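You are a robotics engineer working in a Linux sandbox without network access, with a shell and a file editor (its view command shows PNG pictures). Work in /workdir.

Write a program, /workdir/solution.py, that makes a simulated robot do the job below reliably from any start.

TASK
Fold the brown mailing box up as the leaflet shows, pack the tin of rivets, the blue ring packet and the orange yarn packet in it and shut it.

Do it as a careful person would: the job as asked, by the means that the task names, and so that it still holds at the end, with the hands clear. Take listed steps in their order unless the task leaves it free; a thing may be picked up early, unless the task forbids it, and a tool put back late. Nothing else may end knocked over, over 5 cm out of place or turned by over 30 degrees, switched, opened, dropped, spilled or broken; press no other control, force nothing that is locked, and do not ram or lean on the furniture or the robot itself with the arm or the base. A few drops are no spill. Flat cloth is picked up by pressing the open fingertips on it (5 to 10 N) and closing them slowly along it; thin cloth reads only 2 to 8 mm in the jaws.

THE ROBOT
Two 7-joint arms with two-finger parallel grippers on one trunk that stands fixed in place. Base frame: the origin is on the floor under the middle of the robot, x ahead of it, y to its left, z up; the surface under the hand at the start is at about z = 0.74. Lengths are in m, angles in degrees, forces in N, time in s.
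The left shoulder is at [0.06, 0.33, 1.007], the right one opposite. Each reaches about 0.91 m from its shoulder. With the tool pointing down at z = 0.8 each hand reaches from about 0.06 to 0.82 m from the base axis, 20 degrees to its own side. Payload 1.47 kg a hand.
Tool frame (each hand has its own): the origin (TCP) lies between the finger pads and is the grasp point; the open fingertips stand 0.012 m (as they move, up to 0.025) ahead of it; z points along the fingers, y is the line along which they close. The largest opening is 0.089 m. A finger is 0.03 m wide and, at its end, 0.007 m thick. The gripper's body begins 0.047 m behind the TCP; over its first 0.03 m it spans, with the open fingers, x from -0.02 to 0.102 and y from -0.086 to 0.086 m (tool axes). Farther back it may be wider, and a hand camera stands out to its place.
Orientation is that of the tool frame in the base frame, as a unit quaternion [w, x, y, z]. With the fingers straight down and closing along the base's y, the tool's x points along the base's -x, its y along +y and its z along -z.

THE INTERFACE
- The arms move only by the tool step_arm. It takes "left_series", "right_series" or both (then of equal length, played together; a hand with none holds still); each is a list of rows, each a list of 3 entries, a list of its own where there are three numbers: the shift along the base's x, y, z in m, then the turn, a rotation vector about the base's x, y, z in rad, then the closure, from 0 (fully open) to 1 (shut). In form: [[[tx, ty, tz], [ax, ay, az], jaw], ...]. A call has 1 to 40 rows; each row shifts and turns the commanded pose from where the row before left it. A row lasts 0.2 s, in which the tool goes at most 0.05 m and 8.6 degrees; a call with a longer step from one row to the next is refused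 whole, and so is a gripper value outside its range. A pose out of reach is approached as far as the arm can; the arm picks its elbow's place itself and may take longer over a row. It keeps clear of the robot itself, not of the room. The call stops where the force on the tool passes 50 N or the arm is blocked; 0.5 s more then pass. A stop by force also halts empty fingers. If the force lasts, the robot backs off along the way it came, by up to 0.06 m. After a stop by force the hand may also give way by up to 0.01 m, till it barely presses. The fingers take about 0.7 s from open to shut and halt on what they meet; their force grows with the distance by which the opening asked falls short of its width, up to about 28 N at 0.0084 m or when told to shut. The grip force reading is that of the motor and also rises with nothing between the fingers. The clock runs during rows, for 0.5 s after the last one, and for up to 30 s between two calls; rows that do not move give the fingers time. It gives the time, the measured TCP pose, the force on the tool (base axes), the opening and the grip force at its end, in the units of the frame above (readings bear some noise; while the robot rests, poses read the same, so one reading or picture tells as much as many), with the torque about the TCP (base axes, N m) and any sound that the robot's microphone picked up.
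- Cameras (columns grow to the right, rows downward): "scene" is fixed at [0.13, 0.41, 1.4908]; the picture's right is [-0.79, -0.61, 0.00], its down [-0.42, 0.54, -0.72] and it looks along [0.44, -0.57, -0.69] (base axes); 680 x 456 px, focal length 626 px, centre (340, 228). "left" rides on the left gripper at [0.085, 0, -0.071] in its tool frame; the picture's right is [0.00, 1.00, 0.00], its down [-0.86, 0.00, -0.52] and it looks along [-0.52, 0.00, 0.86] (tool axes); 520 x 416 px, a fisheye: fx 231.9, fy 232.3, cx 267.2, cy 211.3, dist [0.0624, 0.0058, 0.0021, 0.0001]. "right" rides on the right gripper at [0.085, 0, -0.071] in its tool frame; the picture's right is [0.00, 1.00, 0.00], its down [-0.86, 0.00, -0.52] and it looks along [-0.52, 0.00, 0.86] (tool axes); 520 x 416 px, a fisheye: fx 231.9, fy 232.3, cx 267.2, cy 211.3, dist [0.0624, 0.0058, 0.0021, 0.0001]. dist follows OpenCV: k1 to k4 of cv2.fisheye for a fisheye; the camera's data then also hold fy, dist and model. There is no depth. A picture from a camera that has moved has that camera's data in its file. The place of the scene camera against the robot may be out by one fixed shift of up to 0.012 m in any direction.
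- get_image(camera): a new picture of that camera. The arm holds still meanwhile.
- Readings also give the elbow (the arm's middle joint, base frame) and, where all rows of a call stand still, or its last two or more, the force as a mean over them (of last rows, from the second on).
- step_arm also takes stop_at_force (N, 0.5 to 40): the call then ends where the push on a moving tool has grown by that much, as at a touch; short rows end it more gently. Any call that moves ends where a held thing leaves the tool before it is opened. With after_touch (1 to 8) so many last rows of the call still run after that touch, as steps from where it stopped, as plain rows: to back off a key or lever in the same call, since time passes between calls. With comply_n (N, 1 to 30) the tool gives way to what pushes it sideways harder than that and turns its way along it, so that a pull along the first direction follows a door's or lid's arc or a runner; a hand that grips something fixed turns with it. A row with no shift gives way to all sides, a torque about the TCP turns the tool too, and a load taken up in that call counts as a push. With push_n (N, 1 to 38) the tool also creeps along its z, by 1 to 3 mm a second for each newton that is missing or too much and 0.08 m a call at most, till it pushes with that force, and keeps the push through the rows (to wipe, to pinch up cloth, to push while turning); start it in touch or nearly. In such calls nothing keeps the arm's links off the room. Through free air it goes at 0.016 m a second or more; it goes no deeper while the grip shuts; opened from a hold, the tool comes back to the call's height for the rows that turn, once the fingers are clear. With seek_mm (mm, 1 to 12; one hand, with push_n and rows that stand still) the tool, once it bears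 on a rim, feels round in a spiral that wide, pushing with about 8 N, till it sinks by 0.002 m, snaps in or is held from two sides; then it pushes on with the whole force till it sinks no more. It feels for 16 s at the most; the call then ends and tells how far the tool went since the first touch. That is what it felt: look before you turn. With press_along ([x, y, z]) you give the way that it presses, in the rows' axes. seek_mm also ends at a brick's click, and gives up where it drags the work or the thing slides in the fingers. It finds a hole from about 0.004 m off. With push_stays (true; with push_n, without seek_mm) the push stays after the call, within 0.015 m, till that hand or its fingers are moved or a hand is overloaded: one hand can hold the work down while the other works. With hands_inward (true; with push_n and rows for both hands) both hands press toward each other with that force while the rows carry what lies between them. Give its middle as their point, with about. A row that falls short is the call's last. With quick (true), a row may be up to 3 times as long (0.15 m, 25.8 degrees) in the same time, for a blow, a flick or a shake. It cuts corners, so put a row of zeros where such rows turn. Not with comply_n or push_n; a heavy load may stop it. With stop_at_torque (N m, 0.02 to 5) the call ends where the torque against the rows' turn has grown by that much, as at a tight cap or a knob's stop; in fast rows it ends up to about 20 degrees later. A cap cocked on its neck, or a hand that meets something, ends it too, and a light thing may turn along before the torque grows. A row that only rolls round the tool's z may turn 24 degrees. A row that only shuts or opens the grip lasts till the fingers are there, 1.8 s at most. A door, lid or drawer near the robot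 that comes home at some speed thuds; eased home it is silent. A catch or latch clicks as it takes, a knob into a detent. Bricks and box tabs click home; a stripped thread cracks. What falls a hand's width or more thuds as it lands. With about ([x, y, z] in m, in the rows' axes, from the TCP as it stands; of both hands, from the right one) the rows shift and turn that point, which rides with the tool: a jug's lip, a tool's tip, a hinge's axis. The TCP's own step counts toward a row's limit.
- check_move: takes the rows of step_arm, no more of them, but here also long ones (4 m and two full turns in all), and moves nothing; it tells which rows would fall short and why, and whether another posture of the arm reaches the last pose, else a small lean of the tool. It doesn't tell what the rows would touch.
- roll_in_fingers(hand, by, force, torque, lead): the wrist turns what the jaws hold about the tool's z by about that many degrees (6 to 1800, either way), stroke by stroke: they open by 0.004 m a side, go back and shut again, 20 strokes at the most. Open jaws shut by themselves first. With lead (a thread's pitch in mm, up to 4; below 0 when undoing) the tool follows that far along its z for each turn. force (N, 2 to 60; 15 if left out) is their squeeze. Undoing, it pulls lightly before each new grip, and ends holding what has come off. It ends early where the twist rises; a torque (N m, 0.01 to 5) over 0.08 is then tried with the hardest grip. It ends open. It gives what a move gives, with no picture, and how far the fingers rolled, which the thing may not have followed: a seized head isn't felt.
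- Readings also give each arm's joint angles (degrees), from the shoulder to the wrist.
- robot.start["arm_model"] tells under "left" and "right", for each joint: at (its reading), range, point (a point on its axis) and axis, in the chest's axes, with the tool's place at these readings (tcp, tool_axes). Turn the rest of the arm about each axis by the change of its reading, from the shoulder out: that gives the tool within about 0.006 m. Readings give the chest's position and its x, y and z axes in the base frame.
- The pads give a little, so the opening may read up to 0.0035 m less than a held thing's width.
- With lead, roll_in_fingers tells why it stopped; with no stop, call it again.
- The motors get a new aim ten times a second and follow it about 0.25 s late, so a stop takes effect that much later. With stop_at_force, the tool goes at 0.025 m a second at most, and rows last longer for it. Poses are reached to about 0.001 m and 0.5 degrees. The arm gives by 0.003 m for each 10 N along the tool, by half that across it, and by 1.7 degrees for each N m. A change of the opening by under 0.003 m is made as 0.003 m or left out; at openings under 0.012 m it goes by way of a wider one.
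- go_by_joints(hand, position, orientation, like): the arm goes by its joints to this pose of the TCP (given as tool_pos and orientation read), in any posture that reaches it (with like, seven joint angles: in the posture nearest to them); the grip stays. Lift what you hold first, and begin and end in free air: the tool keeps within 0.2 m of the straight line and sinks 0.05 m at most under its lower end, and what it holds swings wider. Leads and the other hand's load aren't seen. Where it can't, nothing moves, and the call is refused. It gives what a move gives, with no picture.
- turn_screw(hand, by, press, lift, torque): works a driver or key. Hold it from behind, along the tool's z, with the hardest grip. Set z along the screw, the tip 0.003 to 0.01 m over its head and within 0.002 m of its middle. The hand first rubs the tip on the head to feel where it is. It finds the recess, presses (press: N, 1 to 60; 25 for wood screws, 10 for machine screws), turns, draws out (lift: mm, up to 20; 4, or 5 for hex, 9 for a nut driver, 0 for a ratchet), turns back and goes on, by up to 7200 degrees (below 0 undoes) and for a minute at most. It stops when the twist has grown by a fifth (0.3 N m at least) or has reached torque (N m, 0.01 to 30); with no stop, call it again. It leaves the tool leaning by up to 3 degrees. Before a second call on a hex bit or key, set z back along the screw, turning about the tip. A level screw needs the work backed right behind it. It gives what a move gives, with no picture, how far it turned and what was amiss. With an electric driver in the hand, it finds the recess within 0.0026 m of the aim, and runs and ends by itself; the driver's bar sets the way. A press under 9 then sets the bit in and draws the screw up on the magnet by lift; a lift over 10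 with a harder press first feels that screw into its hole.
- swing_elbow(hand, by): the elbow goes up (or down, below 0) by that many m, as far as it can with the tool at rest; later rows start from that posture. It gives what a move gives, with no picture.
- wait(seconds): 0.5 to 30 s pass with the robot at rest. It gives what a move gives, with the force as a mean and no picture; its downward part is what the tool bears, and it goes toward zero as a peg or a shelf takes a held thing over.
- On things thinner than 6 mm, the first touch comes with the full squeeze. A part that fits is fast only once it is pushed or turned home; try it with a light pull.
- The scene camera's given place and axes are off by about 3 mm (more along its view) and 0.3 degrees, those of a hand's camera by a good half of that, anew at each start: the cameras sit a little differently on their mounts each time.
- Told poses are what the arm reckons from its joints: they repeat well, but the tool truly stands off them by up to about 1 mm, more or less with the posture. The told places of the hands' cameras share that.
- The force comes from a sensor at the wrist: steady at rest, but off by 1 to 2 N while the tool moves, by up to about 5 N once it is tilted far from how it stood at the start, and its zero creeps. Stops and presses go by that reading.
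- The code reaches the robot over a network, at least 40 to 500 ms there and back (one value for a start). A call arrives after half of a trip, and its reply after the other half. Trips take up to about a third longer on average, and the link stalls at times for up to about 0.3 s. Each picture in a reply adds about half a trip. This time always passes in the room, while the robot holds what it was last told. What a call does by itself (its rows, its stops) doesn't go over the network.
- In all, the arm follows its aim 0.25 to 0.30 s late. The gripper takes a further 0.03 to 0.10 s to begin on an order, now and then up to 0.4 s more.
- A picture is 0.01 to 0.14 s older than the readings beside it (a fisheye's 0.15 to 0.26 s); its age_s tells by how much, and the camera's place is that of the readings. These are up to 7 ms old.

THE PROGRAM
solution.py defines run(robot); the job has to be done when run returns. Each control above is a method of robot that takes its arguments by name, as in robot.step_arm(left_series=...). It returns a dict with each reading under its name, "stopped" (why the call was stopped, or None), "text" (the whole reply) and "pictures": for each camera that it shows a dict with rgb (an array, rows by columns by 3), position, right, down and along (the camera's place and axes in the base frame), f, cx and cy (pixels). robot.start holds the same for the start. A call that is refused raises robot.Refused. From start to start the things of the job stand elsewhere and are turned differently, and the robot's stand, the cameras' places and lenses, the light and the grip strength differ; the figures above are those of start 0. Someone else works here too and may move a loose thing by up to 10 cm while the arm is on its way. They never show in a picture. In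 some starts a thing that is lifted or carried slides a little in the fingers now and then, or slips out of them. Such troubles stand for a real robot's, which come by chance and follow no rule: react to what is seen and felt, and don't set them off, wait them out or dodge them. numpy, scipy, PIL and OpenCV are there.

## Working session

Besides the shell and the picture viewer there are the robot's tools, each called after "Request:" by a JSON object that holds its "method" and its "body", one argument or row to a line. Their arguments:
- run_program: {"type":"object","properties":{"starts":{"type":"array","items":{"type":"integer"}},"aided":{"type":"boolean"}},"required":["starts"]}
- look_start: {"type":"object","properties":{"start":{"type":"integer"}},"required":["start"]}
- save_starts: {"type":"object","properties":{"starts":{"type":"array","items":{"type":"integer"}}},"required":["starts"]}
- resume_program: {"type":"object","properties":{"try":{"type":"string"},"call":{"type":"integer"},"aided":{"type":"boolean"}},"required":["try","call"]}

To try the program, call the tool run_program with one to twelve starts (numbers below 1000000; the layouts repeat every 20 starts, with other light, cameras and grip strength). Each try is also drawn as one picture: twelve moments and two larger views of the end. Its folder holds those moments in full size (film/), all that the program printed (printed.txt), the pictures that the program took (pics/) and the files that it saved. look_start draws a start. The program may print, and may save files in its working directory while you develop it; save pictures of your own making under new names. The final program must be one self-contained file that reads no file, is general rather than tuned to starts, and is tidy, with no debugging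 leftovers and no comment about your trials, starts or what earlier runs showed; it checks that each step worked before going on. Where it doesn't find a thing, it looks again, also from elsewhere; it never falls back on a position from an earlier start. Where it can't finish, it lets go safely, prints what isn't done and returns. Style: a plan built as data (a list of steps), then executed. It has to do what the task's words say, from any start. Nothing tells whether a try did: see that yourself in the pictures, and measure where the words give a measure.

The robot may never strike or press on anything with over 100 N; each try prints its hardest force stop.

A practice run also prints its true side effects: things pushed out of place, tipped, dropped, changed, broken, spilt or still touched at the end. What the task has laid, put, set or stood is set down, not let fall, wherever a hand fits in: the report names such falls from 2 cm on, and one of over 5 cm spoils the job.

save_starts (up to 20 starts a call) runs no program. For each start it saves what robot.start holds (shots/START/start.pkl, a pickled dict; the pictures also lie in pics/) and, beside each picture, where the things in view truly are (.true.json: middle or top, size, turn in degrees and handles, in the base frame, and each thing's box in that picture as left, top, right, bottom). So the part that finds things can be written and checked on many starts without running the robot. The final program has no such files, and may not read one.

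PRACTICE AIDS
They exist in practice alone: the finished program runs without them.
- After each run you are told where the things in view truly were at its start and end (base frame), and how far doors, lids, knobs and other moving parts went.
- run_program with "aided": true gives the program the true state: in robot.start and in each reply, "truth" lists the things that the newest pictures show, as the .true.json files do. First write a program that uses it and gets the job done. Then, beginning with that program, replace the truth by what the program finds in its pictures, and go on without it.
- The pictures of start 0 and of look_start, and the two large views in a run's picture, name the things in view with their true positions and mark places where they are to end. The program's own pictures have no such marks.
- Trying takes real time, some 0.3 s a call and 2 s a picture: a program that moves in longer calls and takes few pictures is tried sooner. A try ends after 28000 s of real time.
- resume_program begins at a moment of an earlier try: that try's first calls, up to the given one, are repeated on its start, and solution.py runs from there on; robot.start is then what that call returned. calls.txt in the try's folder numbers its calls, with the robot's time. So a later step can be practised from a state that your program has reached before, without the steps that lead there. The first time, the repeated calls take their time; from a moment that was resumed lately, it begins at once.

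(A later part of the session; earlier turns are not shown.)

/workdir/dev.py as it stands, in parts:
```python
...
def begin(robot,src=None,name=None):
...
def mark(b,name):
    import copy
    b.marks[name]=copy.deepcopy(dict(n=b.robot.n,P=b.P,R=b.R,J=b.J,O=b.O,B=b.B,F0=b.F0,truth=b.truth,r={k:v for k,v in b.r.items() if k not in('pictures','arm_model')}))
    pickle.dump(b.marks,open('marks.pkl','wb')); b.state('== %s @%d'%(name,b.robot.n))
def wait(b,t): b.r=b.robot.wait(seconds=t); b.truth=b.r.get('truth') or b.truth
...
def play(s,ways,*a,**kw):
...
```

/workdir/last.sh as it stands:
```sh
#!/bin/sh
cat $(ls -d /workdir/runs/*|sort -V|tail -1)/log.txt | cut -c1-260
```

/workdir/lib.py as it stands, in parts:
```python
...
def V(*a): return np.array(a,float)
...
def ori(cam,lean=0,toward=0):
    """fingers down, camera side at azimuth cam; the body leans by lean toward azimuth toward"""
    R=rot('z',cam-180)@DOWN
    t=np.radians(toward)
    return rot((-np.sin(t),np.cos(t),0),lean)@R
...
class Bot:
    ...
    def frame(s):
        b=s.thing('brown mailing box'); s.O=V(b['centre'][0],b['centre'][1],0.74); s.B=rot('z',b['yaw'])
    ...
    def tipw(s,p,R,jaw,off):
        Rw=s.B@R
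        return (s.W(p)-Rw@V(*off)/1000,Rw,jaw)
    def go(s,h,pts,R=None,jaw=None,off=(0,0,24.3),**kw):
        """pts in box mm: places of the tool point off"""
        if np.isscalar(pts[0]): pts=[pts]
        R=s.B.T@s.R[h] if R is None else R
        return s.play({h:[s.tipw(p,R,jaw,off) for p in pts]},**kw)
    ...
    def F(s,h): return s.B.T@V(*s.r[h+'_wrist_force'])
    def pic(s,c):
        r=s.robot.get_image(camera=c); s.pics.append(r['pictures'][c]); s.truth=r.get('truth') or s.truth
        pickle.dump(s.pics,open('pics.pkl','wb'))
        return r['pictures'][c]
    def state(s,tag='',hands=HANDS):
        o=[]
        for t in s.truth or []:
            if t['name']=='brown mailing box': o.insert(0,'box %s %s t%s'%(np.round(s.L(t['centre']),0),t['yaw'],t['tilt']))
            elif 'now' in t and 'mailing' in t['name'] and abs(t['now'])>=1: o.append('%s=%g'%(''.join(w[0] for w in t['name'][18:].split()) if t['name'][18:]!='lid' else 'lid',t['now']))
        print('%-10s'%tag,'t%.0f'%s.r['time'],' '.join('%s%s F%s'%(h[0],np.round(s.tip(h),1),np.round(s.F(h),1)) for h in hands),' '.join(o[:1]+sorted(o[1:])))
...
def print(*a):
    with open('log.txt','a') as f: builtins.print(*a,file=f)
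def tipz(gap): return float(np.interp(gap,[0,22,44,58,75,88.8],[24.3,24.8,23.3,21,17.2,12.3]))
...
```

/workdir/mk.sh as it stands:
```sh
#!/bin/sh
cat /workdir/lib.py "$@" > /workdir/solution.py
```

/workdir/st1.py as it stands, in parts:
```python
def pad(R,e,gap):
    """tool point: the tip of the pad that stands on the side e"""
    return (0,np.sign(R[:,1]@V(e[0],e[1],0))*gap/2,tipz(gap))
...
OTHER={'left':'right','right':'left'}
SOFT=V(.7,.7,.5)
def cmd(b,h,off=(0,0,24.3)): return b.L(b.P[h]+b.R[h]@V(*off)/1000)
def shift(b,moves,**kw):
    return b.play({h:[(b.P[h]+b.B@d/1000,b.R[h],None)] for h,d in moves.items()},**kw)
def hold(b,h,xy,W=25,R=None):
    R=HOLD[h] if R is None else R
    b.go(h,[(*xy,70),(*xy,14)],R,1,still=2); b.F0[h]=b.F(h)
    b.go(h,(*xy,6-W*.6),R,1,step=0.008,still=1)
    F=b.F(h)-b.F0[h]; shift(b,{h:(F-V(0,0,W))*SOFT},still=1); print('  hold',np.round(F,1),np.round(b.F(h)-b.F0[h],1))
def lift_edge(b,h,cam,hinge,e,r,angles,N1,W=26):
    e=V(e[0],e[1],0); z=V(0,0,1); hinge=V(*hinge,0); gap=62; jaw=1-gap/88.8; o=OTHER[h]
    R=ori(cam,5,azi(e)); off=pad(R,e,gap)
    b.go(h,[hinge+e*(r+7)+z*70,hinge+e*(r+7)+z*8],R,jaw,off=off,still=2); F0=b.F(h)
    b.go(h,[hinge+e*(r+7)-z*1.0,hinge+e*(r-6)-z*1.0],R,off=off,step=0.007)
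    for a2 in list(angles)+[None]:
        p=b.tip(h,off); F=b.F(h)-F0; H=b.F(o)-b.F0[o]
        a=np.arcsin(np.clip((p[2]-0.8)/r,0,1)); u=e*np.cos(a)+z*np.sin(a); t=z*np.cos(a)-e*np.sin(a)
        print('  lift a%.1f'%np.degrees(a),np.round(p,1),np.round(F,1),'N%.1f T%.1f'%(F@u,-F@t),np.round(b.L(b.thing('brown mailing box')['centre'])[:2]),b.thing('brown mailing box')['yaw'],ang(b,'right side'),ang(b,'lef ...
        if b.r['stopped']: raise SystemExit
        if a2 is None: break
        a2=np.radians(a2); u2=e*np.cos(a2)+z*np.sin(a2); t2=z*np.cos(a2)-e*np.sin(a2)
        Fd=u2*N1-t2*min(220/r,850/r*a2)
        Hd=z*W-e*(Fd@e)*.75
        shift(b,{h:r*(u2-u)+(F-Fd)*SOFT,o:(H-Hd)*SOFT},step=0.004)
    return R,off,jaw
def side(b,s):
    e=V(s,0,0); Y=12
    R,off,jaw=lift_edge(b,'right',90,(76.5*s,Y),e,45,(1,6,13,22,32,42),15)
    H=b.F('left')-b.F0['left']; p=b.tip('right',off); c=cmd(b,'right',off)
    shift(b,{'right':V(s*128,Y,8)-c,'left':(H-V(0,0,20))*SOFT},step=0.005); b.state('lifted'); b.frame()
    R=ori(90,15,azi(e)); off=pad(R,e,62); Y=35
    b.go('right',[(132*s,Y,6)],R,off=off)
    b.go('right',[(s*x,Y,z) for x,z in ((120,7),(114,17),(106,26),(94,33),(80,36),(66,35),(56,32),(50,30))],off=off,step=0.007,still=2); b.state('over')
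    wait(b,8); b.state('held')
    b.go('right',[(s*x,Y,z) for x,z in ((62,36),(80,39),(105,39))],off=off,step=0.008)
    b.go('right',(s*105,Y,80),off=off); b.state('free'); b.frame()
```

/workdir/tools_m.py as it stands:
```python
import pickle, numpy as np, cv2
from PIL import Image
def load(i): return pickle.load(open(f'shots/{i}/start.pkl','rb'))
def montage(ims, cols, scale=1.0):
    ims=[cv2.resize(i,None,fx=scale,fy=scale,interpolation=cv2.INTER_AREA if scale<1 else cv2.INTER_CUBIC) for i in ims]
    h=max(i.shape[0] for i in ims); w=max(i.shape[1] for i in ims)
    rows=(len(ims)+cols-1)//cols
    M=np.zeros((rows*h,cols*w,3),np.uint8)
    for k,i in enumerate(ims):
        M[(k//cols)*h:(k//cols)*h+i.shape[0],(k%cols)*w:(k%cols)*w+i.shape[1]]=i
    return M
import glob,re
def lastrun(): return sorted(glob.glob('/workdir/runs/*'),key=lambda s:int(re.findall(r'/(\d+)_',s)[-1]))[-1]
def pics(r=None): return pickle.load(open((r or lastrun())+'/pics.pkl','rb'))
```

```bash
cd /workdir
sed -i 's/o:(H-Hd)\*SOFT/o:(H-Hd)*FIRM/; s/^SOFT=V(.7,.7,.5)/SOFT=V(.7,.7,.5); FIRM=V(.42,.42,.45)/; s/(F-V(0,0,W))\*SOFT/(F-V(0,0,W))*FIRM/; s/(H-V(0,0,20))\*SOFT/(H-V(0,0,20))*FIRM/' st1.py
cat > st2.py <<'E'
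def ear(b,h,s,k,a,over,R,pause=4):
    """s: side (+1 near), k: +1 back ear, -1 front ear"""
    a=np.radians(a); u=V(s*np.cos(a),0,np.sin(a)); n=V(-s*np.sin(a),0,np.cos(a)); H=V(76.5*s,73.5*k,1.5); y=V(0,k,0)
    sec=np.array([(x,w,z) for z,xs,ws in ((0,16,6),(-7,9,12),(-22,9,12),(-22,16,6)) for x in (-xs,xs) for w in (-ws,ws)])@R.T
    def at(f,t=36):
        f=np.radians(f); d=y*np.cos(f)+n*np.sin(f); m=n*np.cos(f)-y*np.sin(f)
        p=H+u*20+d*t-m*((sec@m).max()+1.5)
        return V(p[0],p[1],max(p[2],18))
    p=at(-14)
    b.go(h,[(p[0],p[1],80),p],R,1)
    nm=('right' if s>0 else 'left')+(' back ear' if k>0 else ' front ear')
    b.go(h,[at(f) for f in np.linspace(0,over,11)],step=0.012,still=1); b.state('over')
    wait(b,pause); b.state('held',(h,))
    p=at(62)
    b.go(h,[at(f) for f in np.linspace(over,62,5)[1:]]+[(p[0],p[1],80)],step=0.02); b.state('free',(h,))
def press_ears(b):
    R=ori(90)
    b.go('right',[(0,74,85),(0,74,54)],R,0,off=(0,0,12.3),still=3); b.F0['right']=b.F('right'); b.state('above')
    for gap,z in ((88.8,47),(80,42),(72,37),(66,32)):
        b.go('right',(0,74,z),R,1-gap/88.8,off=(0,0,tipz(gap)),step=0.004,still=2); b.state('press %.0f'%(b.r['right_finger_gap']*1000),('right',))
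E
cat > e1.py <<'E'
def run(robot):
    b=begin(robot,'023','far')
    ear(b,'right',-1,1,75,138,ori(90)); b.frame()
    ear(b,'right',1,1,75,138,ori(90)); b.frame(); mark(b,'backears')
    b.go('left',[(0,-20,20),(0,-60,90)]); b.frame()
    press_ears(b); mark(b,'pressed'); b.frame()
    ear(b,'left',-1,-1,90,135,ori(270)); b.frame()
    ear(b,'left',1,-1,90,135,ori(270)); b.frame(); mark(b,'frontears')
    b.go('left',(0,-120,110),ori(270)); b.pic('left'); b.pic('right')
E
./mk.sh dev.py st1.py st2.py e1.py
```

```text
(no output)
```

Request:
{"method": "resume_program", "body": {
  "try": "023_start14",
  "call": 33,
  "aided": true
}}

```text
start 14: the program ran to its end; ended at 133 s after 25 calls; force stops 0; side effects: spares box right back ear is still touched; picture: runs/024_start14/film.png
truly, at the start (base frame, m): brown mailing box middle [0.496, -0.154, 0.741], turned -180.0 degrees; tin of rivets middle [0.502, 0.196, 0.754], turned -89.0 degrees; brown mailing box inside top [0.496, -0.156, 0.743], turned -180.0 degrees; blue ring packet middle [0.582, 0.197, 0.754], turned -89.0 degrees; orange yarn packet middle [0.66, 0.198, 0.754], turned -89.0 degrees; brown mailing box right side middle [0.397, -0.155, 0.741], turned to -0.0 degrees (shut 90.0, open 0.0); brown mailing box right back ear middle [0.398, -0.253, 0.741], turned to 0.0 degrees (shut 90.0, open 0.0); brown mailing box back wall middle [0.497, -0.253, 0.741], turned to -0.0 degrees (shut 90.0, open 0.0); brown mailing box right front ear middle [0.396, -0.053, 0.741], turned to -0.0 degrees (shut 90.0, open 0.0); brown mailing box front wall middle [0.496, -0.055, 0.741], turned to -0.0 degrees (shut 90.0, open 0.0); brown mailing box wall top middle [0.495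, -0.029, 0.741], turned to -0.0 degrees (shut 90.0, open 0.0); brown mailing box left side middle [0.595, -0.153, 0.741], turned to -0.0 degrees (shut 90.0, open 0.0); brown mailing box right lid wing middle [0.408, -0.351, 0.741], turned to 0.0 degrees (shut 90.0, open 0.0); brown mailing box inner wall middle [0.495, -0.003, 0.741], turned to 0.0 degrees (shut 90.0, open 0.0); brown mailing box left back ear middle [0.596, -0.252, 0.741], turned to 0.0 degrees (shut 90.0, open 0.0); brown mailing box lid middle [0.497, -0.347, 0.741], turned to 0.0 degrees (shut 90.0, open 0.0)
truly, at the end (base frame, m): brown mailing box middle [0.515, -0.186, 0.741], turned 159.0 degrees; tin of rivets middle [0.502, 0.196, 0.754], turned -89.0 degrees; brown mailing box inside top [0.515, -0.187, 0.743], turned 159.0 degrees; orange yarn packet middle [0.66, 0.198, 0.754], turned -89.0 degrees; brown mailing box right back ear middle [0.443, -0.233, 0.763], turned to 97.8 degrees (shut 90.0, open 0.0); brown mailing box left back ear middle [0.542, -0.28, 0.77], turned to 78.4 degrees (shut 90.0, open 0.0); brown mailing box back wall middle [0.48, -0.279, 0.741], turned to 0.0 degrees (shut 90.0, open 0.0); brown mailing box right side middle [0.445, -0.159, 0.764], turned to 92.3 degrees (shut 90.0, open 0.0); brown mailing box left side middle [0.592, -0.215, 0.763], turned to 74.6 degrees (shut 90.0, open 0.0); brown mailing box left front ear middle [0.596, -0.131, 0.771], turned to 77.6 degrees (shut 90.0, open 0.0); brown mailing box wall top middle [0.56, -0.069, 0.742], turned to 0.4 degrees (shut 90.0, open 0.0); brown mailing box front wall middle [0.551, -0.093, 0.742], turned to 0.0 degrees (shut 90.0, open 0.0); brown mailing box right front ear middle [0.482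, -0.064, 0.764], turned to 1.8 degrees (shut 90.0, open 0.0); brown mailing box inner wall middle [0.569, -0.045, 0.742], turned to 0.2 degrees (shut 90.0, open 0.0); brown mailing box lid middle [0.447, -0.366, 0.742], turned to -0.0 degrees (shut 90.0, open 0.0); brown mailing box right lid wing middle [0.362, -0.337, 0.741], turned to 0.0 degrees (shut 90.0, open 0.0)
truly, parts that move: brown mailing box right side turns from 90 (shut) to 0 (open) degrees: -0 at the start, -0 to 130.4 on the way, 92.3 at the end; brown mailing box right back ear turns from 90 (shut) to 0 (open) degrees: 0 at the start, 0 to 137.5 on the way, 97.8 at the end; brown mailing box back wall turns from 90 (shut) to 0 (open) degrees: -0 at the start, -0 to 0.3 on the way, 0 at the end; brown mailing box right front ear turns from 90 (shut) to 0 (open) degrees: -0 at the start, -0 to 1.9 on the way, 1.8 at the end; brown mailing box front wall turns from 90 (shut) to 0 (open) degrees: -0 at the start, -0.1 to -0 on the way, 0 at the end; brown mailing box wall top turns from 90 (shut) to 0 (open) degrees: -0 at the start, -0 to 0.4 on the way, 0.4 at the end; brown mailing box left side turns from 90 (shut) to 0 (open) degrees: -0 at the start, -0 to 126.4 on the way, 74.6 at the end; brown mailing box right lid wing turns from 90 (shut) to 0 (open) degrees: 0 at the start, 0 to 0 on the way, 0 at the end
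```

```bash
cd /workdir; ./last.sh; cat > show.py <<'E'
import sys
from tools_m import *
P=pics(); sel=[int(a) for a in sys.argv[1:]] or range(len(P))
Image.fromarray(montage([P[i]['rgb'] for i in sel],min(3,len(sel)))).save('v/a.png')
E
python3 show.py
```

```text
over       t81 l[ -1.  -17.8   7.7] F[ 1.4  3.5 17. ] r[-46.9  56.8  30.5] F[-0.3  0.6 -0.1] box [0. 0. 1.] 180.0 t0 lbe=137.1 ls=73.2 rs=76.8
held       t86 r[-46.9  57.2  30.5] F[-0.3  0.6 -0.2] box [0. 0. 1.] 180.0 t0 lbe=136.4 ls=72.7 rs=76.8
free       t88 r[-60.9 109.2  80.5] F[-0.3  0.2  0. ] box [0. 0. 1.] 180.0 t0 lbe=78.4 ls=71.1 rs=76.7
over       t93 l[ -1.1 -18.    7.7] F[ 1.3  3.4 17. ] r[46.3 57.3 30.2] F[-0.7  1.3  0.1] box [0. 0. 1.] 180.0 t0 lbe=78.4 ls=71.1 rbe=137.5 rs=75.9
held       t98 r[46.2 57.3 30.3] F[-0.7  0.8  0.2] box [0. 0. 1.] 180.0 t0 lbe=78.4 ls=71.1 rbe=137.1 rs=75.7
free       t100 r[ 59.9 108.7  80.5] F[-0.5  0.3  0.1] box [0. 0. 1.] 180.0 t0 lbe=78.4 ls=71.1 rbe=79 rs=73.3
== backears @41 t100 l[ -1.1 -18.1   7.7] F[ 1.4  2.9 16.9] r[ 59.9 108.7  80.5] F[-0.5  0.3  0.1] box [0. 0. 1.] 180.0 t0 lbe=78.4 ls=71.1 rbe=79 rs=73.3
above      t103 l[  0.3 -57.8  89.7] F[ 0.1  0.3 -0.3] r[-1.3 74.3 42.2] F[-0.3  0.5 -0.3] box [0. 0. 2.] 180.0 t0 lbe=78.4 ls=71.1 rbe=79 rs=73.3
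press 90   t104 r[-1.8 73.5 37.1] F[0.1 0.8 3.6] box [0. 0. 1.] 180.0 t0 lbe=78.9 ls=73.5 rbe=79.3 rs=74.7
press 80   t106 r[-1.7 73.3 35.2] F[-0.3  0.4  3.7] box [0. 0. 1.] 180.0 t0 lbe=79.4 ls=82.9 rbe=79.6 rs=83.7
press 73   t107 r[-2.2 73.5 32.7] F[-0.5  0.5  3.9] box [0. 0. 1.] 180.0 t0 lbe=79.2 ls=89.4 rbe=79.4 rs=90.7
press 67   t108 r[-3.4 73.7 31.5] F[-0.1  0.9  7.4] box [0. 0. 1.] 180.0 t0 lbe=79.4 ls=92.3 rbe=79.6 rs=92.3
== pressed @47 t108 l[  0.4 -57.8  89.7] F[-0.   0.3 -0.4] r[-3.4 73.7 31.5] F[-0.1  0.9  7.4] box [0. 0. 1.] 180.0 t0 lbe=79.4 ls=92.3 rbe=79.6 rs=92.3
over       t113 l[-38.4 -59.6  21.6] F[ 0.8 -0.6 -0.6] r[-2.3 74.5 29.1] F[0.1 1.1 3.9] box [5. 8. 2.] -178.0 t0 lbe=89 lfe=136.2 ls=92.3 rbe=85.1 rs=92.2
held       t118 l[-38.6 -60.   21.7] F[ 0.7 -0.4 -0.4] box [5. 8. 2.] -179.0 t0 lbe=89.2 lfe=135 ls=92.1 rbe=85.1 rs=92.2
free       t120 l[ -53.5 -106.4   79.9] F[-0.3  0.1 -0.5] box [5. 8. 1.] -179.0 t0 lbe=89.3 lfe=108.4 ls=92.2 rbe=85.2 rs=92.2
over       t125 l[ 39.6 -59.8  21.7] F[ 0.   0.  -0.2] r[-4.9 66.2 27.5] F[-1.   0.7  2.1] box [-25.  26.   1.] 159.0 t0 lbe=79.3 lfe=77.6 ls=74.7 rbe=97.8 rfe=1.9 rs=92.3
held       t129 l[ 39.6 -60.   21.7] F[ 0.3  0.2 -0.1] box [-25.  26.   1.] 159.0 t0 lbe=78.5 lfe=77.6 ls=74.6 rbe=97.9 rfe=1.8 rs=92.3
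free       t131 l[  53.7 -107.1   80.3] F[-0.3  0.2 -0.5] box [-25.  26.   1.] 159.0 t0 lbe=78.5 lfe=77.6 ls=74.6 rbe=97.9 rfe=1.8 rs=92.3
== frontears @55 t131 l[122.6 -94.5  80.3] F[-0.4  0.1 -0.5] r[ 3.5 43.8 27.6] F[-0.9 -0.2  2.3] box [0. 0. 1.] 159.0 t0 lbe=78.5 lfe=77.6 ls=74.6 rbe=97.9 rfe=1.8 rs=92.3
```

View /workdir/v/a.png

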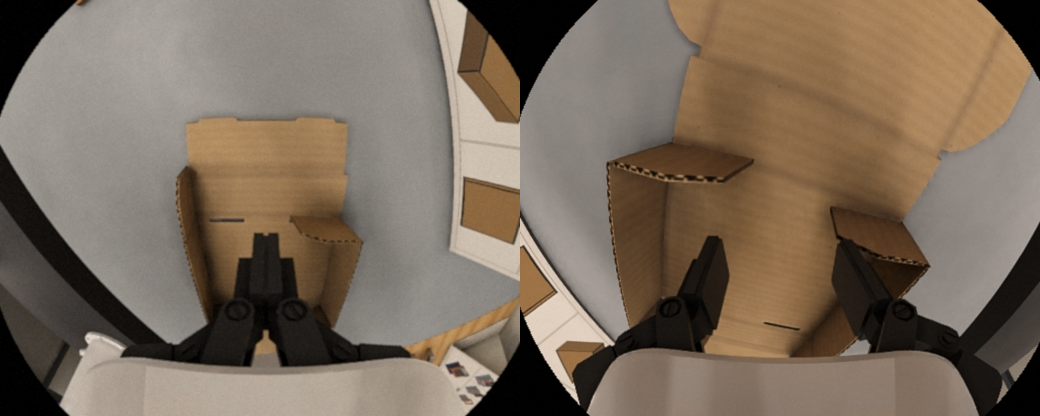

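```bash
cd /workdir
cat > st2.py <<'E'
def ear(b,h,s,k,a,over,R,pause=4):
    """s: side (+1 near), k: +1 back ear, -1 front ear"""
    a=np.radians(a); u=V(s*np.cos(a),0,np.sin(a)); n=V(-s*np.sin(a),0,np.cos(a)); H=V(76.5*s,73.5*k,1.5); y=V(0,k,0)
    sec=np.array([(x,w,z) for z,xs,ws in ((0,16,6),(-7,9,12),(-22,9,12),(-22,16,6)) for x in (-xs,xs) for w in (-ws,ws)])@R.T
    def at(f,t=36):
        f=np.radians(f); d=y*np.cos(f)+n*np.sin(f); m=n*np.cos(f)-y*np.sin(f)
        p=H+u*20+d*t-m*((sec@m).max()+1.5)
        return V(p[0],p[1],max(p[2],18))
    p=at(-14)
    b.go(h,[(p[0],p[1],80),p],R,1)
    b.go(h,[at(f) for f in np.linspace(0,over,11)],step=0.012,still=1)
    wait(b,pause); b.state('held',(h,))
    p=at(62)
    b.go(h,[at(f) for f in np.linspace(over,62,5)[1:]]+[(p[0],p[1],80)],step=0.02); b.state('free',(h,))
def press_ears(b,W=22):
    R=ori(90); Y=79
    b.go('right',[(0,Y,85),(0,Y,58)],R,0,off=(0,0,12.3),still=3); b.F0['right']=b.F('right'); M0=V(*b.r['right_wrist_torque'])
    for gap,z in ((88.8,44),(82,38),(75,31),(75,27)):
        b.go('right',(0,Y,z),R,1-gap/88.8,off=(0,0,tipz(gap)),step=0.004,still=2); b.state('press %.0f'%(b.r['right_finger_gap']*1000),('right',)); print('     M',np.round(b.B.T@(V(*b.r['right_wrist_torque'])-M0),2))
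def front_first(b):
    e=V(0,-1,0)
    R,off,jaw=lift_edge(b,'left',180,(0,-76.5),e,94.5,(1,8,18,28,38),7,W=20)
    H=b.F('right')-b.F0['right']; c=cmd(b,'left',off)
    shift(b,{'left':V(0,-180,9)-c,'right':(H-V(0,0,20))*FIRM},step=0.008); b.state('lifted'); b.frame()
    R=ori(180,10,-90); off=pad(R,e,62)
    b.go('left',[(0,-180,9)],R,off=off)
    for f in (20,40,60,80,92,102):
        f=np.radians(f); b.go('left',(0,-76.5-92*np.cos(f)+(3 if f>1.3 else 0),92*np.sin(f)-12),off=off,step=0.012); b.state('front')
    wait(b,4)
    b.go('left',[(0,-90,82),(0,-120,78),(0,-165,70),(0,-165,120)],off=off,step=0.015); b.state('free')
E
cat > e1.py <<'E'
def run(robot):
    b=begin(robot,'024','backears')
    b.go('left',[(0,-20,20),(0,-100,90)]); b.frame()
    hold(b,'right',(0,25),20); b.frame()
    ear(b,'left',-1,-1,72,138,ori(270)); b.frame()
    ear(b,'left',1,-1,72,138,ori(270)); b.frame(); mark(b,'frontears')
    b.go('left',(0,-140,110),ori(180))
    front_first(b); b.frame(); mark(b,'frontup')
    b.go('right',[(0,25,20),(0,25,85)]); b.frame()
    press_ears(b); mark(b,'pressed')
    b.pic('left'); b.pic('right')
E
./mk.sh dev.py st1.py st2.py e1.py
```

```text
(no output)
```

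Request:
{"method": "resume_program", "body": {
  "try": "024_start14",
  "call": 41,
  "aided": true
}}

```text
start 14: the program ran to its end; ended at 170 s after 38 calls; force stops 0; side effects: spares box right back ear is still touched; spares box left back ear is still touched; picture: runs/025_start14/film.png
truly, at the start (base frame, m): brown mailing box middle [0.496, -0.154, 0.741], turned -180.0 degrees; tin of rivets middle [0.502, 0.196, 0.754], turned -89.0 degrees; brown mailing box inside top [0.496, -0.156, 0.743], turned -180.0 degrees; blue ring packet middle [0.582, 0.197, 0.754], turned -89.0 degrees; orange yarn packet middle [0.66, 0.198, 0.754], turned -89.0 degrees; brown mailing box right side middle [0.397, -0.155, 0.741], turned to -0.0 degrees (shut 90.0, open 0.0); brown mailing box right back ear middle [0.398, -0.253, 0.741], turned to 0.0 degrees (shut 90.0, open 0.0); brown mailing box back wall middle [0.497, -0.253, 0.741], turned to -0.0 degrees (shut 90.0, open 0.0); brown mailing box right front ear middle [0.396, -0.053, 0.741], turned to -0.0 degrees (shut 90.0, open 0.0); brown mailing box front wall middle [0.496, -0.055, 0.741], turned to -0.0 degrees (shut 90.0, open 0.0); brown mailing box wall top middle [0.495, -0.029, 0.741], turned to -0.0 degrees (shut 90.0, open 0.0); brown mailing box left side middle [0.595, -0.153, 0.741], turned to -0.0 degrees (shut 90.0, open 0.0); brown mailing box right lid wing middle [0.408, -0.351, 0.741], turned to 0.0 degrees (shut 90.0, open 0.0); brown mailing box inner wall middle [0.495, -0.003, 0.741], turned to 0.0 degrees (shut 90.0, open 0.0); brown mailing box left back ear middle [0.596, -0.252, 0.741], turned to 0.0 degrees (shut 90.0, open 0.0); brown mailing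 box lid middle [0.497, -0.347, 0.741], turned to 0.0 degrees (shut 90.0, open 0.0)
truly, at the end (base frame, m): brown mailing box middle [0.496, -0.152, 0.741], turned 180.0 degrees; tin of rivets middle [0.502, 0.196, 0.754], turned -89.0 degrees; brown mailing box inside top [0.496, -0.154, 0.743], turned 180.0 degrees; blue ring packet middle [0.582, 0.197, 0.754], turned -89.0 degrees; orange yarn packet middle [0.66, 0.198, 0.754], turned -89.0 degrees; brown mailing box back wall middle [0.496, -0.251, 0.741], turned to 0.1 degrees (shut 90.0, open 0.0); brown mailing box left back ear middle [0.546, -0.23, 0.763], turned to 79.4 degrees (shut 90.0, open 0.0); brown mailing box right back ear middle [0.445, -0.229, 0.763], turned to 80.6 degrees (shut 90.0, open 0.0); brown mailing box inner wall middle [0.496, -0.026, 0.793], turned to 1.4 degrees (shut 90.0, open 0.0); brown mailing box left side middle [0.572, -0.152, 0.764], turned to 92.0 degrees (shut 90.0, open 0.0); brown mailing box right side middle [0.42, -0.152, 0.764], turned to 92.0 degrees (shut 90.0, open 0.0); brown mailing box wall top middle [0.496, -0.037, 0.77], turned to 29.1 degrees (shut 90.0, open 0.0); brown mailing box lid middle [0.495, -0.345, 0.742], turned to -0.0 degrees (shut 90.0, open 0.0); brown mailing box front wall middle [0.496, -0.057, 0.754], turned to 34.7 degrees (shut 90.0, open 0.0); brown mailing box left front ear middle [0.543, -0.078, 0.763], turned to 88.2 degrees (shut 90.0, open 0.0); brown mailing box right front ear middle [0.449, -0.078, 0.763], turned to 88.2 degrees (shut 90.0, open 0.0)
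truly, parts that move: brown mailing box right side turns from 90 (shut) to 0 (open) degrees: -0 at the start, -0 to 92 on the way, 92 at the end; brown mailing box right back ear turns from 90 (shut) to 0 (open) degrees: 0 at the start, 0 to 137.5 on the way, 80.6 at the end; brown mailing box back wall turns from 90 (shut) to 0 (open) degrees: -0 at the start, -0 to 0.2 on the way, 0.1 at the end; brown mailing box right front ear turns from 90 (shut) to 0 (open) degrees: -0 at the start, -0 to 137.6 on the way, 88.2 at the end; brown mailing box front wall turns from 90 (shut) to 0 (open) degrees: -0 at the start, -0 to 72.4 on the way, 34.7 at the end; brown mailing box wall top turns from 90 (shut) to 0 (open) degrees: -0 at the start, -0 to 54.2 on the way, 29.1 at the end; brown mailing box left side turns from 90 (shut) to 0 (open) degrees: -0 at the start, -0 to 92 on the way, 92 at the end; brown mailing box right lid wing turns from 90 (shut) to 0 (open) degrees: 0 at the start, 0 to 0 on the way, -0 at the end
```

```bash
cd /workdir; ./last.sh; python3 show.py
```

```text
  hold [ 9.9  1.5 30. ] [-0.5 -1.7 17.9]
held       t115 l[-47.9 -58.3  31.5] F[ 0.3 -0.3  0. ] box [1. 0. 1.] 180.0 t0 lbe=78.4 lfe=135.8 ls=72.4 rbe=79 rs=73.3
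free       t117 l[ -61.6 -109.4   79.4] F[ 0.2 -0.3 -0.5] box [1. 0. 1.] 180.0 t0 lbe=78.4 lfe=78.1 ls=70.6 rbe=79 rs=73.3
held       t127 l[ 47.6 -58.1  31.7] F[-0.2  0.1  0.2] box [-0.  1.  1.] 180.0 t0 lbe=78.4 lfe=78.1 ls=70.6 rbe=79 rfe=137.3 rs=75.4
free       t129 l[  61.8 -109.6   79.9] F[-0.1  0.1 -0.1] box [-0.  1.  1.] 180.0 t0 lbe=78.4 lfe=78.1 ls=70.6 rbe=79 rfe=78.9 rs=73.1
== frontears @53 t129 l[  61.8 -110.6   79.9] F[-0.1  0.1 -0.1] r[-1.6 24.6  8.1] F[-1.4 -1.6 16.4] box [0. 0. 1.] 180.0 t0 lbe=78.4 lfe=78.1 ls=70.6 rbe=79 rfe=78.9 rs=73.1
  lift a0.0 [  -1.3 -170.7    0.1] [ 1.4 -7.6  4.6] N7.6 T-4.6 [0. 0.] 180.0 73.1 70.6 -0.0 [-0.8 -1.4 17.2] cl97
  lift a0.8 [  -0.9 -170.4    2. ] [-2.7 -6.3  0.2] N6.3 T-0.1 [0. 0.] 180.0 73.1 70.6 0.8 [ 2.3  3.6 21.1] cl95
  lift a7.5 [  -1.1 -169.5   13.1] [ 0.8 -6.3  0.1] N6.3 T0.7 [0. 0.] 180.0 73.1 70.6 4.1 [ 0.3  4.1 18.4] cl94
  lift a18.3 [  -1.  -164.2   30.4] [ 0.6 -6.3  0.9] N6.3 T1.1 [0. 0.] 180.0 73.1 70.6 10.1 [ 1.1  4.2 20.5] cl92
  lift a28.5 [  -1.1 -156.4   45.9] [-1.  -4.7  0.8] N4.5 T1.5 [0. 0.] 180.0 73.1 70.6 17.4 [ 0.1  5.  20.2] cl87
  lift a37.6 [  -1.3 -146.7   58.5] [ 1.1 -5.6  2.2] N5.8 T1.7 [0. 0.] 180.0 73.1 70.6 25.0 [-0.   4.9 20.1] cl80
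lifted     t145 l[   0.1 -149.5    7.7] F[-0.   0.4 -0.1] r[-1.7 24.8  8. ] F[-0.5  3.1 19.3] box [0. 0. 1.] 180.0 t0 fw=7.7 iw=1 lbe=78.4 lfe=78 ls=70.6 rbe=79 rfe=78.9 rs=73.1 wt=2.2
front      t147 l[  -0.4 -136.7   19.7] F[ 1.9 -7.1  0.8] r[-1.6 24.8  8. ] F[-0.7  3.  19.1] box [0. 0. 1.] 180.0 t0 fw=9.4 iw=1.4 lbe=78.4 lfe=78 ls=70.6 rbe=79 rfe=78.9 rs=73.1 wt=3
front      t148 l[  -1.  -121.8   48.3] F[ 2.6 -8.4  3.4] r[-1.7 24.8  8.1] F[-0.9  3.3 19.1] box [-1. -0.  1.] 180.0 t0 fw=15.6 iw=14.4 lbe=78.4 lfe=78 ls=70.6 rbe=79 rfe=78.9 rs=73.1 wt=17.9
front      t149 l[ -0.7 -93.5  69.2] F[ 0.3 -2.6  1.3] r[-1.7 24.8  8.1] F[-0.6  2.8 19.5] box [-1. -0.  1.] 180.0 t0 fw=26.1 iw=14.3 lbe=78.4 lfe=78 ls=70.6 rbe=79 rfe=78.9 rs=73.1 wt=43.1
front      t150 l[ -0.5 -59.4  80.5] F[-0.6 -1.6  1. ] r[-1.7 24.8  8.1] F[-0.6  2.9 19.5] box [-1. -0.  1.] 180.0 t0 fw=46.8 iw=11.5 lbe=78.4 lfe=78 ls=70.6 rbe=79 rfe=78.9 rs=73.1 wt=53.9
front      t151 l[ -0.4 -39.5  82. ] F[-0.6 -1.2  1.6] r[-1.7 24.8  8.1] F[-0.5  2.9 19.5] box [-1. -0.  1.] 180.0 t0 fw=61.6 iw=10.5 lbe=78.4 lfe=78 ls=70.6 rbe=79 rfe=79.1 rs=73.1 wt=53.9
   CLEARANCE 12
front      t152 l[ -0.9 -25.3  80.2] F[ 2.1 -6.5  3.9] r[-1.7 24.9  8.6] F[-1.6  3.8 17.5] box [-1. -0.  1.] 180.0 t0 fw=72.2 iw=10.2 lbe=78.4 lfe=83.9 ls=70.4 rbe=79 rfe=83.2 rs=72.8 wt=54.1
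free       t160 l[  -0.2 -133.8  121.7] F[-0.2  0.3 -0.3] r[-1.6 24.7  8.1] F[-1.1  2.7 18.5] box [-1. -0.  1.] 180.0 t0 fw=39 iw=1.4 lbe=78.3 lfe=78.1 ls=70.4 rbe=78.9 rfe=78.9 rs=72.8 wt=29.1
== frontup @71 t160 l[   0.8 -133.8  121.7] F[-0.2  0.3 -0.3] r[-0.6 24.7  8.1] F[-1.1  2.7 18.5] box [0. 0. 1.] 180.0 t0 fw=39 iw=1.4 lbe=78.3 lfe=78.1 ls=70.4 rbe=78.9 rfe=78.9 rs=72.8 wt=29.1
press 90   t166 r[-2.2 79.2 34. ] F[-0.4  0.6  3.8] box [0. 0. 1.] 180.0 t0 fw=38.7 iw=1.4 lbe=78.2 lfe=78 ls=77.1 rbe=78.9 rfe=78.9 rs=78.3 wt=29.1
     M [ 0.01 -0.05 -0.03]
press 82   t167 r[-2.6 78.9 31.3] F[-0.7  0.3  5.2] box [0. 0. 1.] 180.0 t0 fw=35.4 iw=1.4 lbe=78.7 lfe=78.7 ls=84.9 rbe=79.2 rfe=81.1 rs=86.6 wt=29.1
     M [ 0.04 -0.06  0.01]
press 78   t168 r[-2.6 78.6 27.8] F[0.1 0.  6.6] box [0. 0. 2.] 180.0 t0 fw=34.7 iw=1.4 lbe=79.1 lfe=87.5 ls=91.2 rbe=79.9 rfe=88.2 rs=92 wt=29.1
     M [ 0.05 -0.1   0.  ]
press 78   t170 r[-4.8 78.6 25.3] F[-1.1  0.1  9.5] box [0. 0. 1.] 180.0 t0 fw=34.7 iw=1.4 lbe=79.4 lfe=88.2 ls=92 rbe=80.6 rfe=88.2 rs=92 wt=29.1
     M [ 0.05  0.01 -0.01]
== pressed @77 t170 l[  -1.2 -133.8  121.1] F[-0.2  0.3  0.1] r[-4.8 78.6 25.3] F[-1.1  0.1  9.5] box [0. 0. 1.] 180.0 t0 fw=34.7 iw=1.4 lbe=79.4 lfe=88.2 ls=92 rbe=80.6 rfe=88.2 rs=92 wt=29.1
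```

View /workdir/v/a.png

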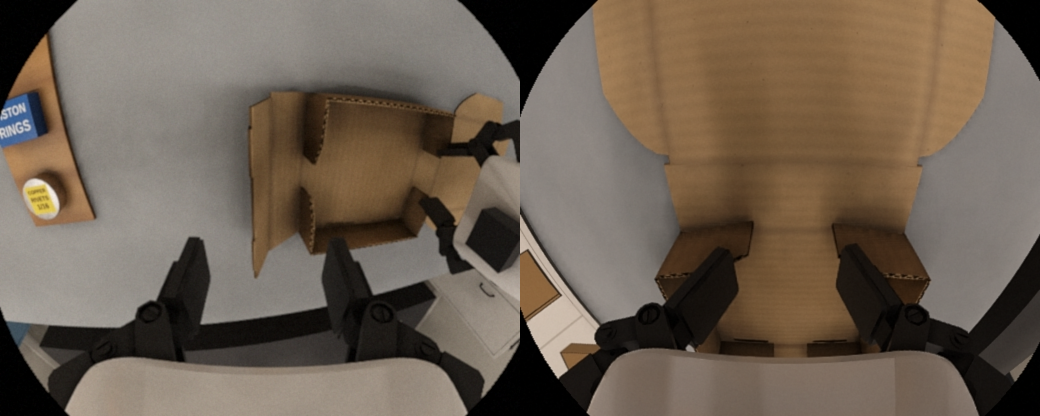

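```bash
cd /workdir; cat > t1.py <<'E'
from tools_m import *
P=pics()
a=cv2.resize(P[0]['rgb'][90:270,370:520],None,fx=4,fy=4,interpolation=cv2.INTER_CUBIC)
b=cv2.resize(P[1]['rgb'][190:370,120:420],None,fx=4,fy=4,interpolation=cv2.INTER_CUBIC)
im=np.hstack([a,b]); im=(255*(im/255.)**0.6).astype(np.uint8)
Image.fromarray(im).save('v/a.png')
E
python3 t1.py
```

```text
(no output)
```

View /workdir/v/a.png

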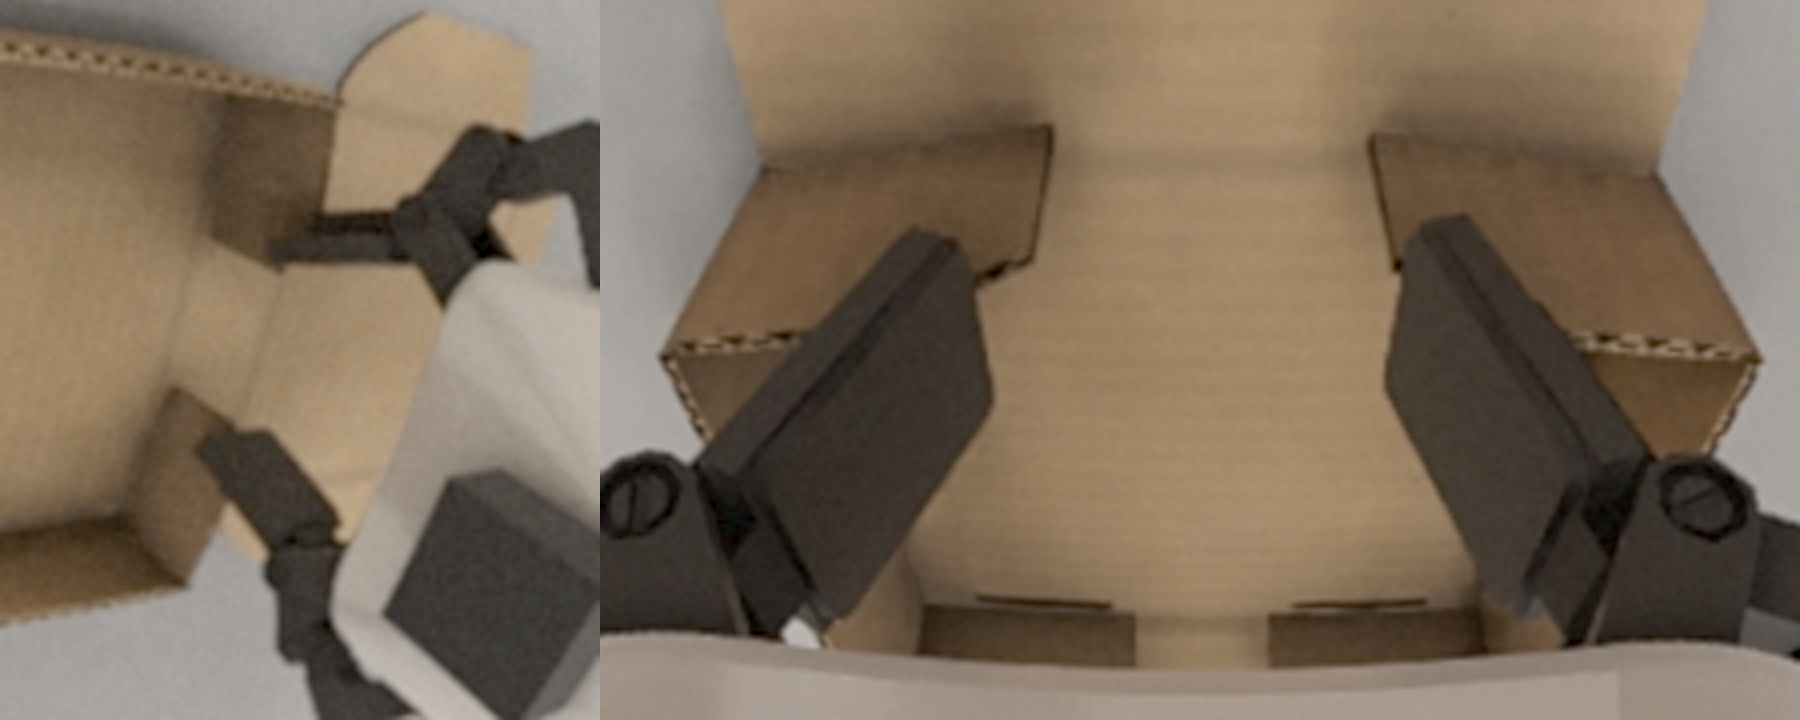

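```bash
cd /workdir; cat > st3.py <<'E'
def jaws(b,h,R,pts,**kw):
    """pts: (place of the pad tip on the +y side, gap)"""
    w=[]
    for p,g in pts: w.append(b.tipw(p,R,1-max(g,0)/88.8,pad(R,(0,1),g)))
    return b.play({h:w},**kw)
def firm(b,h,W,n=2):
    for k in range(n):
        F=b.F(h)-b.F0[h]; shift(b,{h:V(F[0]*.4,F[1]*.4,(F[2]-W)*.55)},step=0.004,still=2); b.state('firm',(h,))
def rollover(b):
    R=ori(180)
    jaws(b,'left',R,[((0,-165,110),48),((0,-165,50),48)])
    for y,z,g in ((-135,56,48),(-108,66,48),(-78,65,48),(-55,58,48),(-44,50,48),(-41,42,48),(-41,34,43),(-45,26,37),(-52,19.5,28),(-58,16,21),(-62.6,14,16),(-68.5,13,10)):
        jaws(b,'left',R,[((0,y,z),g)],step=0.008,still=1); b.state('roll %d %d'%(y,z))
    b.go('left',cmd(b,'left'),R,1,still=4); b.state('pinch %.1f'%(b.r['left_finger_gap']*1000))
E
cat > e1.py <<'E'
def run(robot):
    b=begin(robot,'025','pressed'); b.frame()
    firm(b,'right',18)
    rollover(b); mark(b,'rolled')
    b.pic('left'); b.pic('right')
    b.go('left',cmd(b,'left'),None,0.6,still=3); b.go('left',(0,-73,100)); b.go('right',(0,79,100)); b.state('free'); mark(b,'front')
    b.pic('left')
E
sed -i "s/elif 'now' in t and 'mailing' in t\['name'\] and abs(t\['now'\])>=1: o.append('%s=%g'/elif 'now' in t and 'mailing' in t['name'] and abs(t['now'])>=1: o.append('%s=%.0f'/" lib.py
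./mk.sh dev.py st1.py st2.py st3.py e1.py
```

```text
(no output)
```

Request:
{"method": "resume_program", "body": {
  "try": "025_start14",
  "call": 77,
  "aided": true
}}

```text
start 14: the program ran to its end; ended at 197 s after 22 calls; force stops 0; side effects: none; picture: runs/026_start14/film.png
truly, at the start (base frame, m): brown mailing box middle [0.496, -0.154, 0.741], turned -180.0 degrees; tin of rivets middle [0.502, 0.196, 0.754], turned -89.0 degrees; brown mailing box inside top [0.496, -0.156, 0.743], turned -180.0 degrees; blue ring packet middle [0.582, 0.197, 0.754], turned -89.0 degrees; orange yarn packet middle [0.66, 0.198, 0.754], turned -89.0 degrees; brown mailing box right side middle [0.397, -0.155, 0.741], turned to -0.0 degrees (shut 90.0, open 0.0); brown mailing box right back ear middle [0.398, -0.253, 0.741], turned to 0.0 degrees (shut 90.0, open 0.0); brown mailing box back wall middle [0.497, -0.253, 0.741], turned to -0.0 degrees (shut 90.0, open 0.0); brown mailing box right front ear middle [0.396, -0.053, 0.741], turned to -0.0 degrees (shut 90.0, open 0.0); brown mailing box front wall middle [0.496, -0.055, 0.741], turned to -0.0 degrees (shut 90.0, open 0.0); brown mailing box wall top middle [0.495, -0.029, 0.741], turned to -0.0 degrees (shut 90.0, open 0.0); brown mailing box left side middle [0.595, -0.153, 0.741], turned to -0.0 degrees (shut 90.0, open 0.0); brown mailing box right lid wing middle [0.408, -0.351, 0.741], turned to 0.0 degrees (shut 90.0, open 0.0); brown mailing box inner wall middle [0.495, -0.003, 0.741], turned to 0.0 degrees (shut 90.0, open 0.0); brown mailing box left back ear middle [0.596, -0.252, 0.741], turned to 0.0 degrees (shut 90.0, open 0.0); brown mailing box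 lid middle [0.497, -0.347, 0.741], turned to 0.0 degrees (shut 90.0, open 0.0)
truly, at the end (base frame, m): brown mailing box middle [0.489, -0.154, 0.741], turned 179.0 degrees; tin of rivets middle [0.502, 0.196, 0.754], turned -89.0 degrees; brown mailing box inside top [0.489, -0.156, 0.743], turned 179.0 degrees; blue ring packet middle [0.582, 0.197, 0.754], turned -89.0 degrees; orange yarn packet middle [0.66, 0.198, 0.754], turned -89.0 degrees; brown mailing box inner wall middle [0.49, -0.052, 0.805], turned to 1.4 degrees (shut 90.0, open 0.0); brown mailing box wall top middle [0.49, -0.05, 0.78], turned to 43.0 degrees (shut 90.0, open 0.0); brown mailing box left front ear middle [0.546, -0.076, 0.771], turned to 78.1 degrees (shut 90.0, open 0.0); brown mailing box left back ear middle [0.546, -0.233, 0.77], turned to 78.5 degrees (shut 90.0, open 0.0); brown mailing box front wall middle [0.49, -0.063, 0.759], turned to 51.1 degrees (shut 90.0, open 0.0); brown mailing box right front ear middle [0.436, -0.075, 0.77], turned to 79.0 degrees (shut 90.0, open 0.0); brown mailing box right back ear middle [0.43, -0.231, 0.769], turned to 79.1 degrees (shut 90.0, open 0.0); brown mailing box back wall middle [0.487, -0.253, 0.742], turned to 0.0 degrees (shut 90.0, open 0.0); brown mailing box left side middle [0.571, -0.156, 0.763], turned to 74.7 degrees (shut 90.0, open 0.0); brown mailing box right side middle [0.407, -0.153, 0.764], turned to 77.2 degrees (shut 90.0, open 0.0); brown mailing box lid middle [0.486, -0.347, 0.742], turned to -0.0 degrees (shut 90.0, open 0.0)
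truly, parts that move: brown mailing box right side turns from 90 (shut) to 0 (open) degrees: -0 at the start, -0 to 92 on the way, 77.2 at the end; brown mailing box right back ear turns from 90 (shut) to 0 (open) degrees: 0 at the start, 0 to 82.5 on the way, 79.1 at the end; brown mailing box back wall turns from 90 (shut) to 0 (open) degrees: -0 at the start, -0 to 0.5 on the way, 0 at the end; brown mailing box right front ear turns from 90 (shut) to 0 (open) degrees: -0 at the start, -0 to 137.6 on the way, 79 at the end; brown mailing box front wall turns from 90 (shut) to 0 (open) degrees: -0 at the start, -0 to 90.4 on the way, 51.1 at the end; brown mailing box wall top turns from 90 (shut) to 0 (open) degrees: -0 at the start, -0 to 79.2 on the way, 43 at the end; brown mailing box left side turns from 90 (shut) to 0 (open) degrees: -0 at the start, -0 to 92.1 on the way, 74.7 at the end; brown mailing box right lid wing turns from 90 (shut) to 0 (open) degrees: 0 at the start, 0 to 0 on the way, -0 at the end
```

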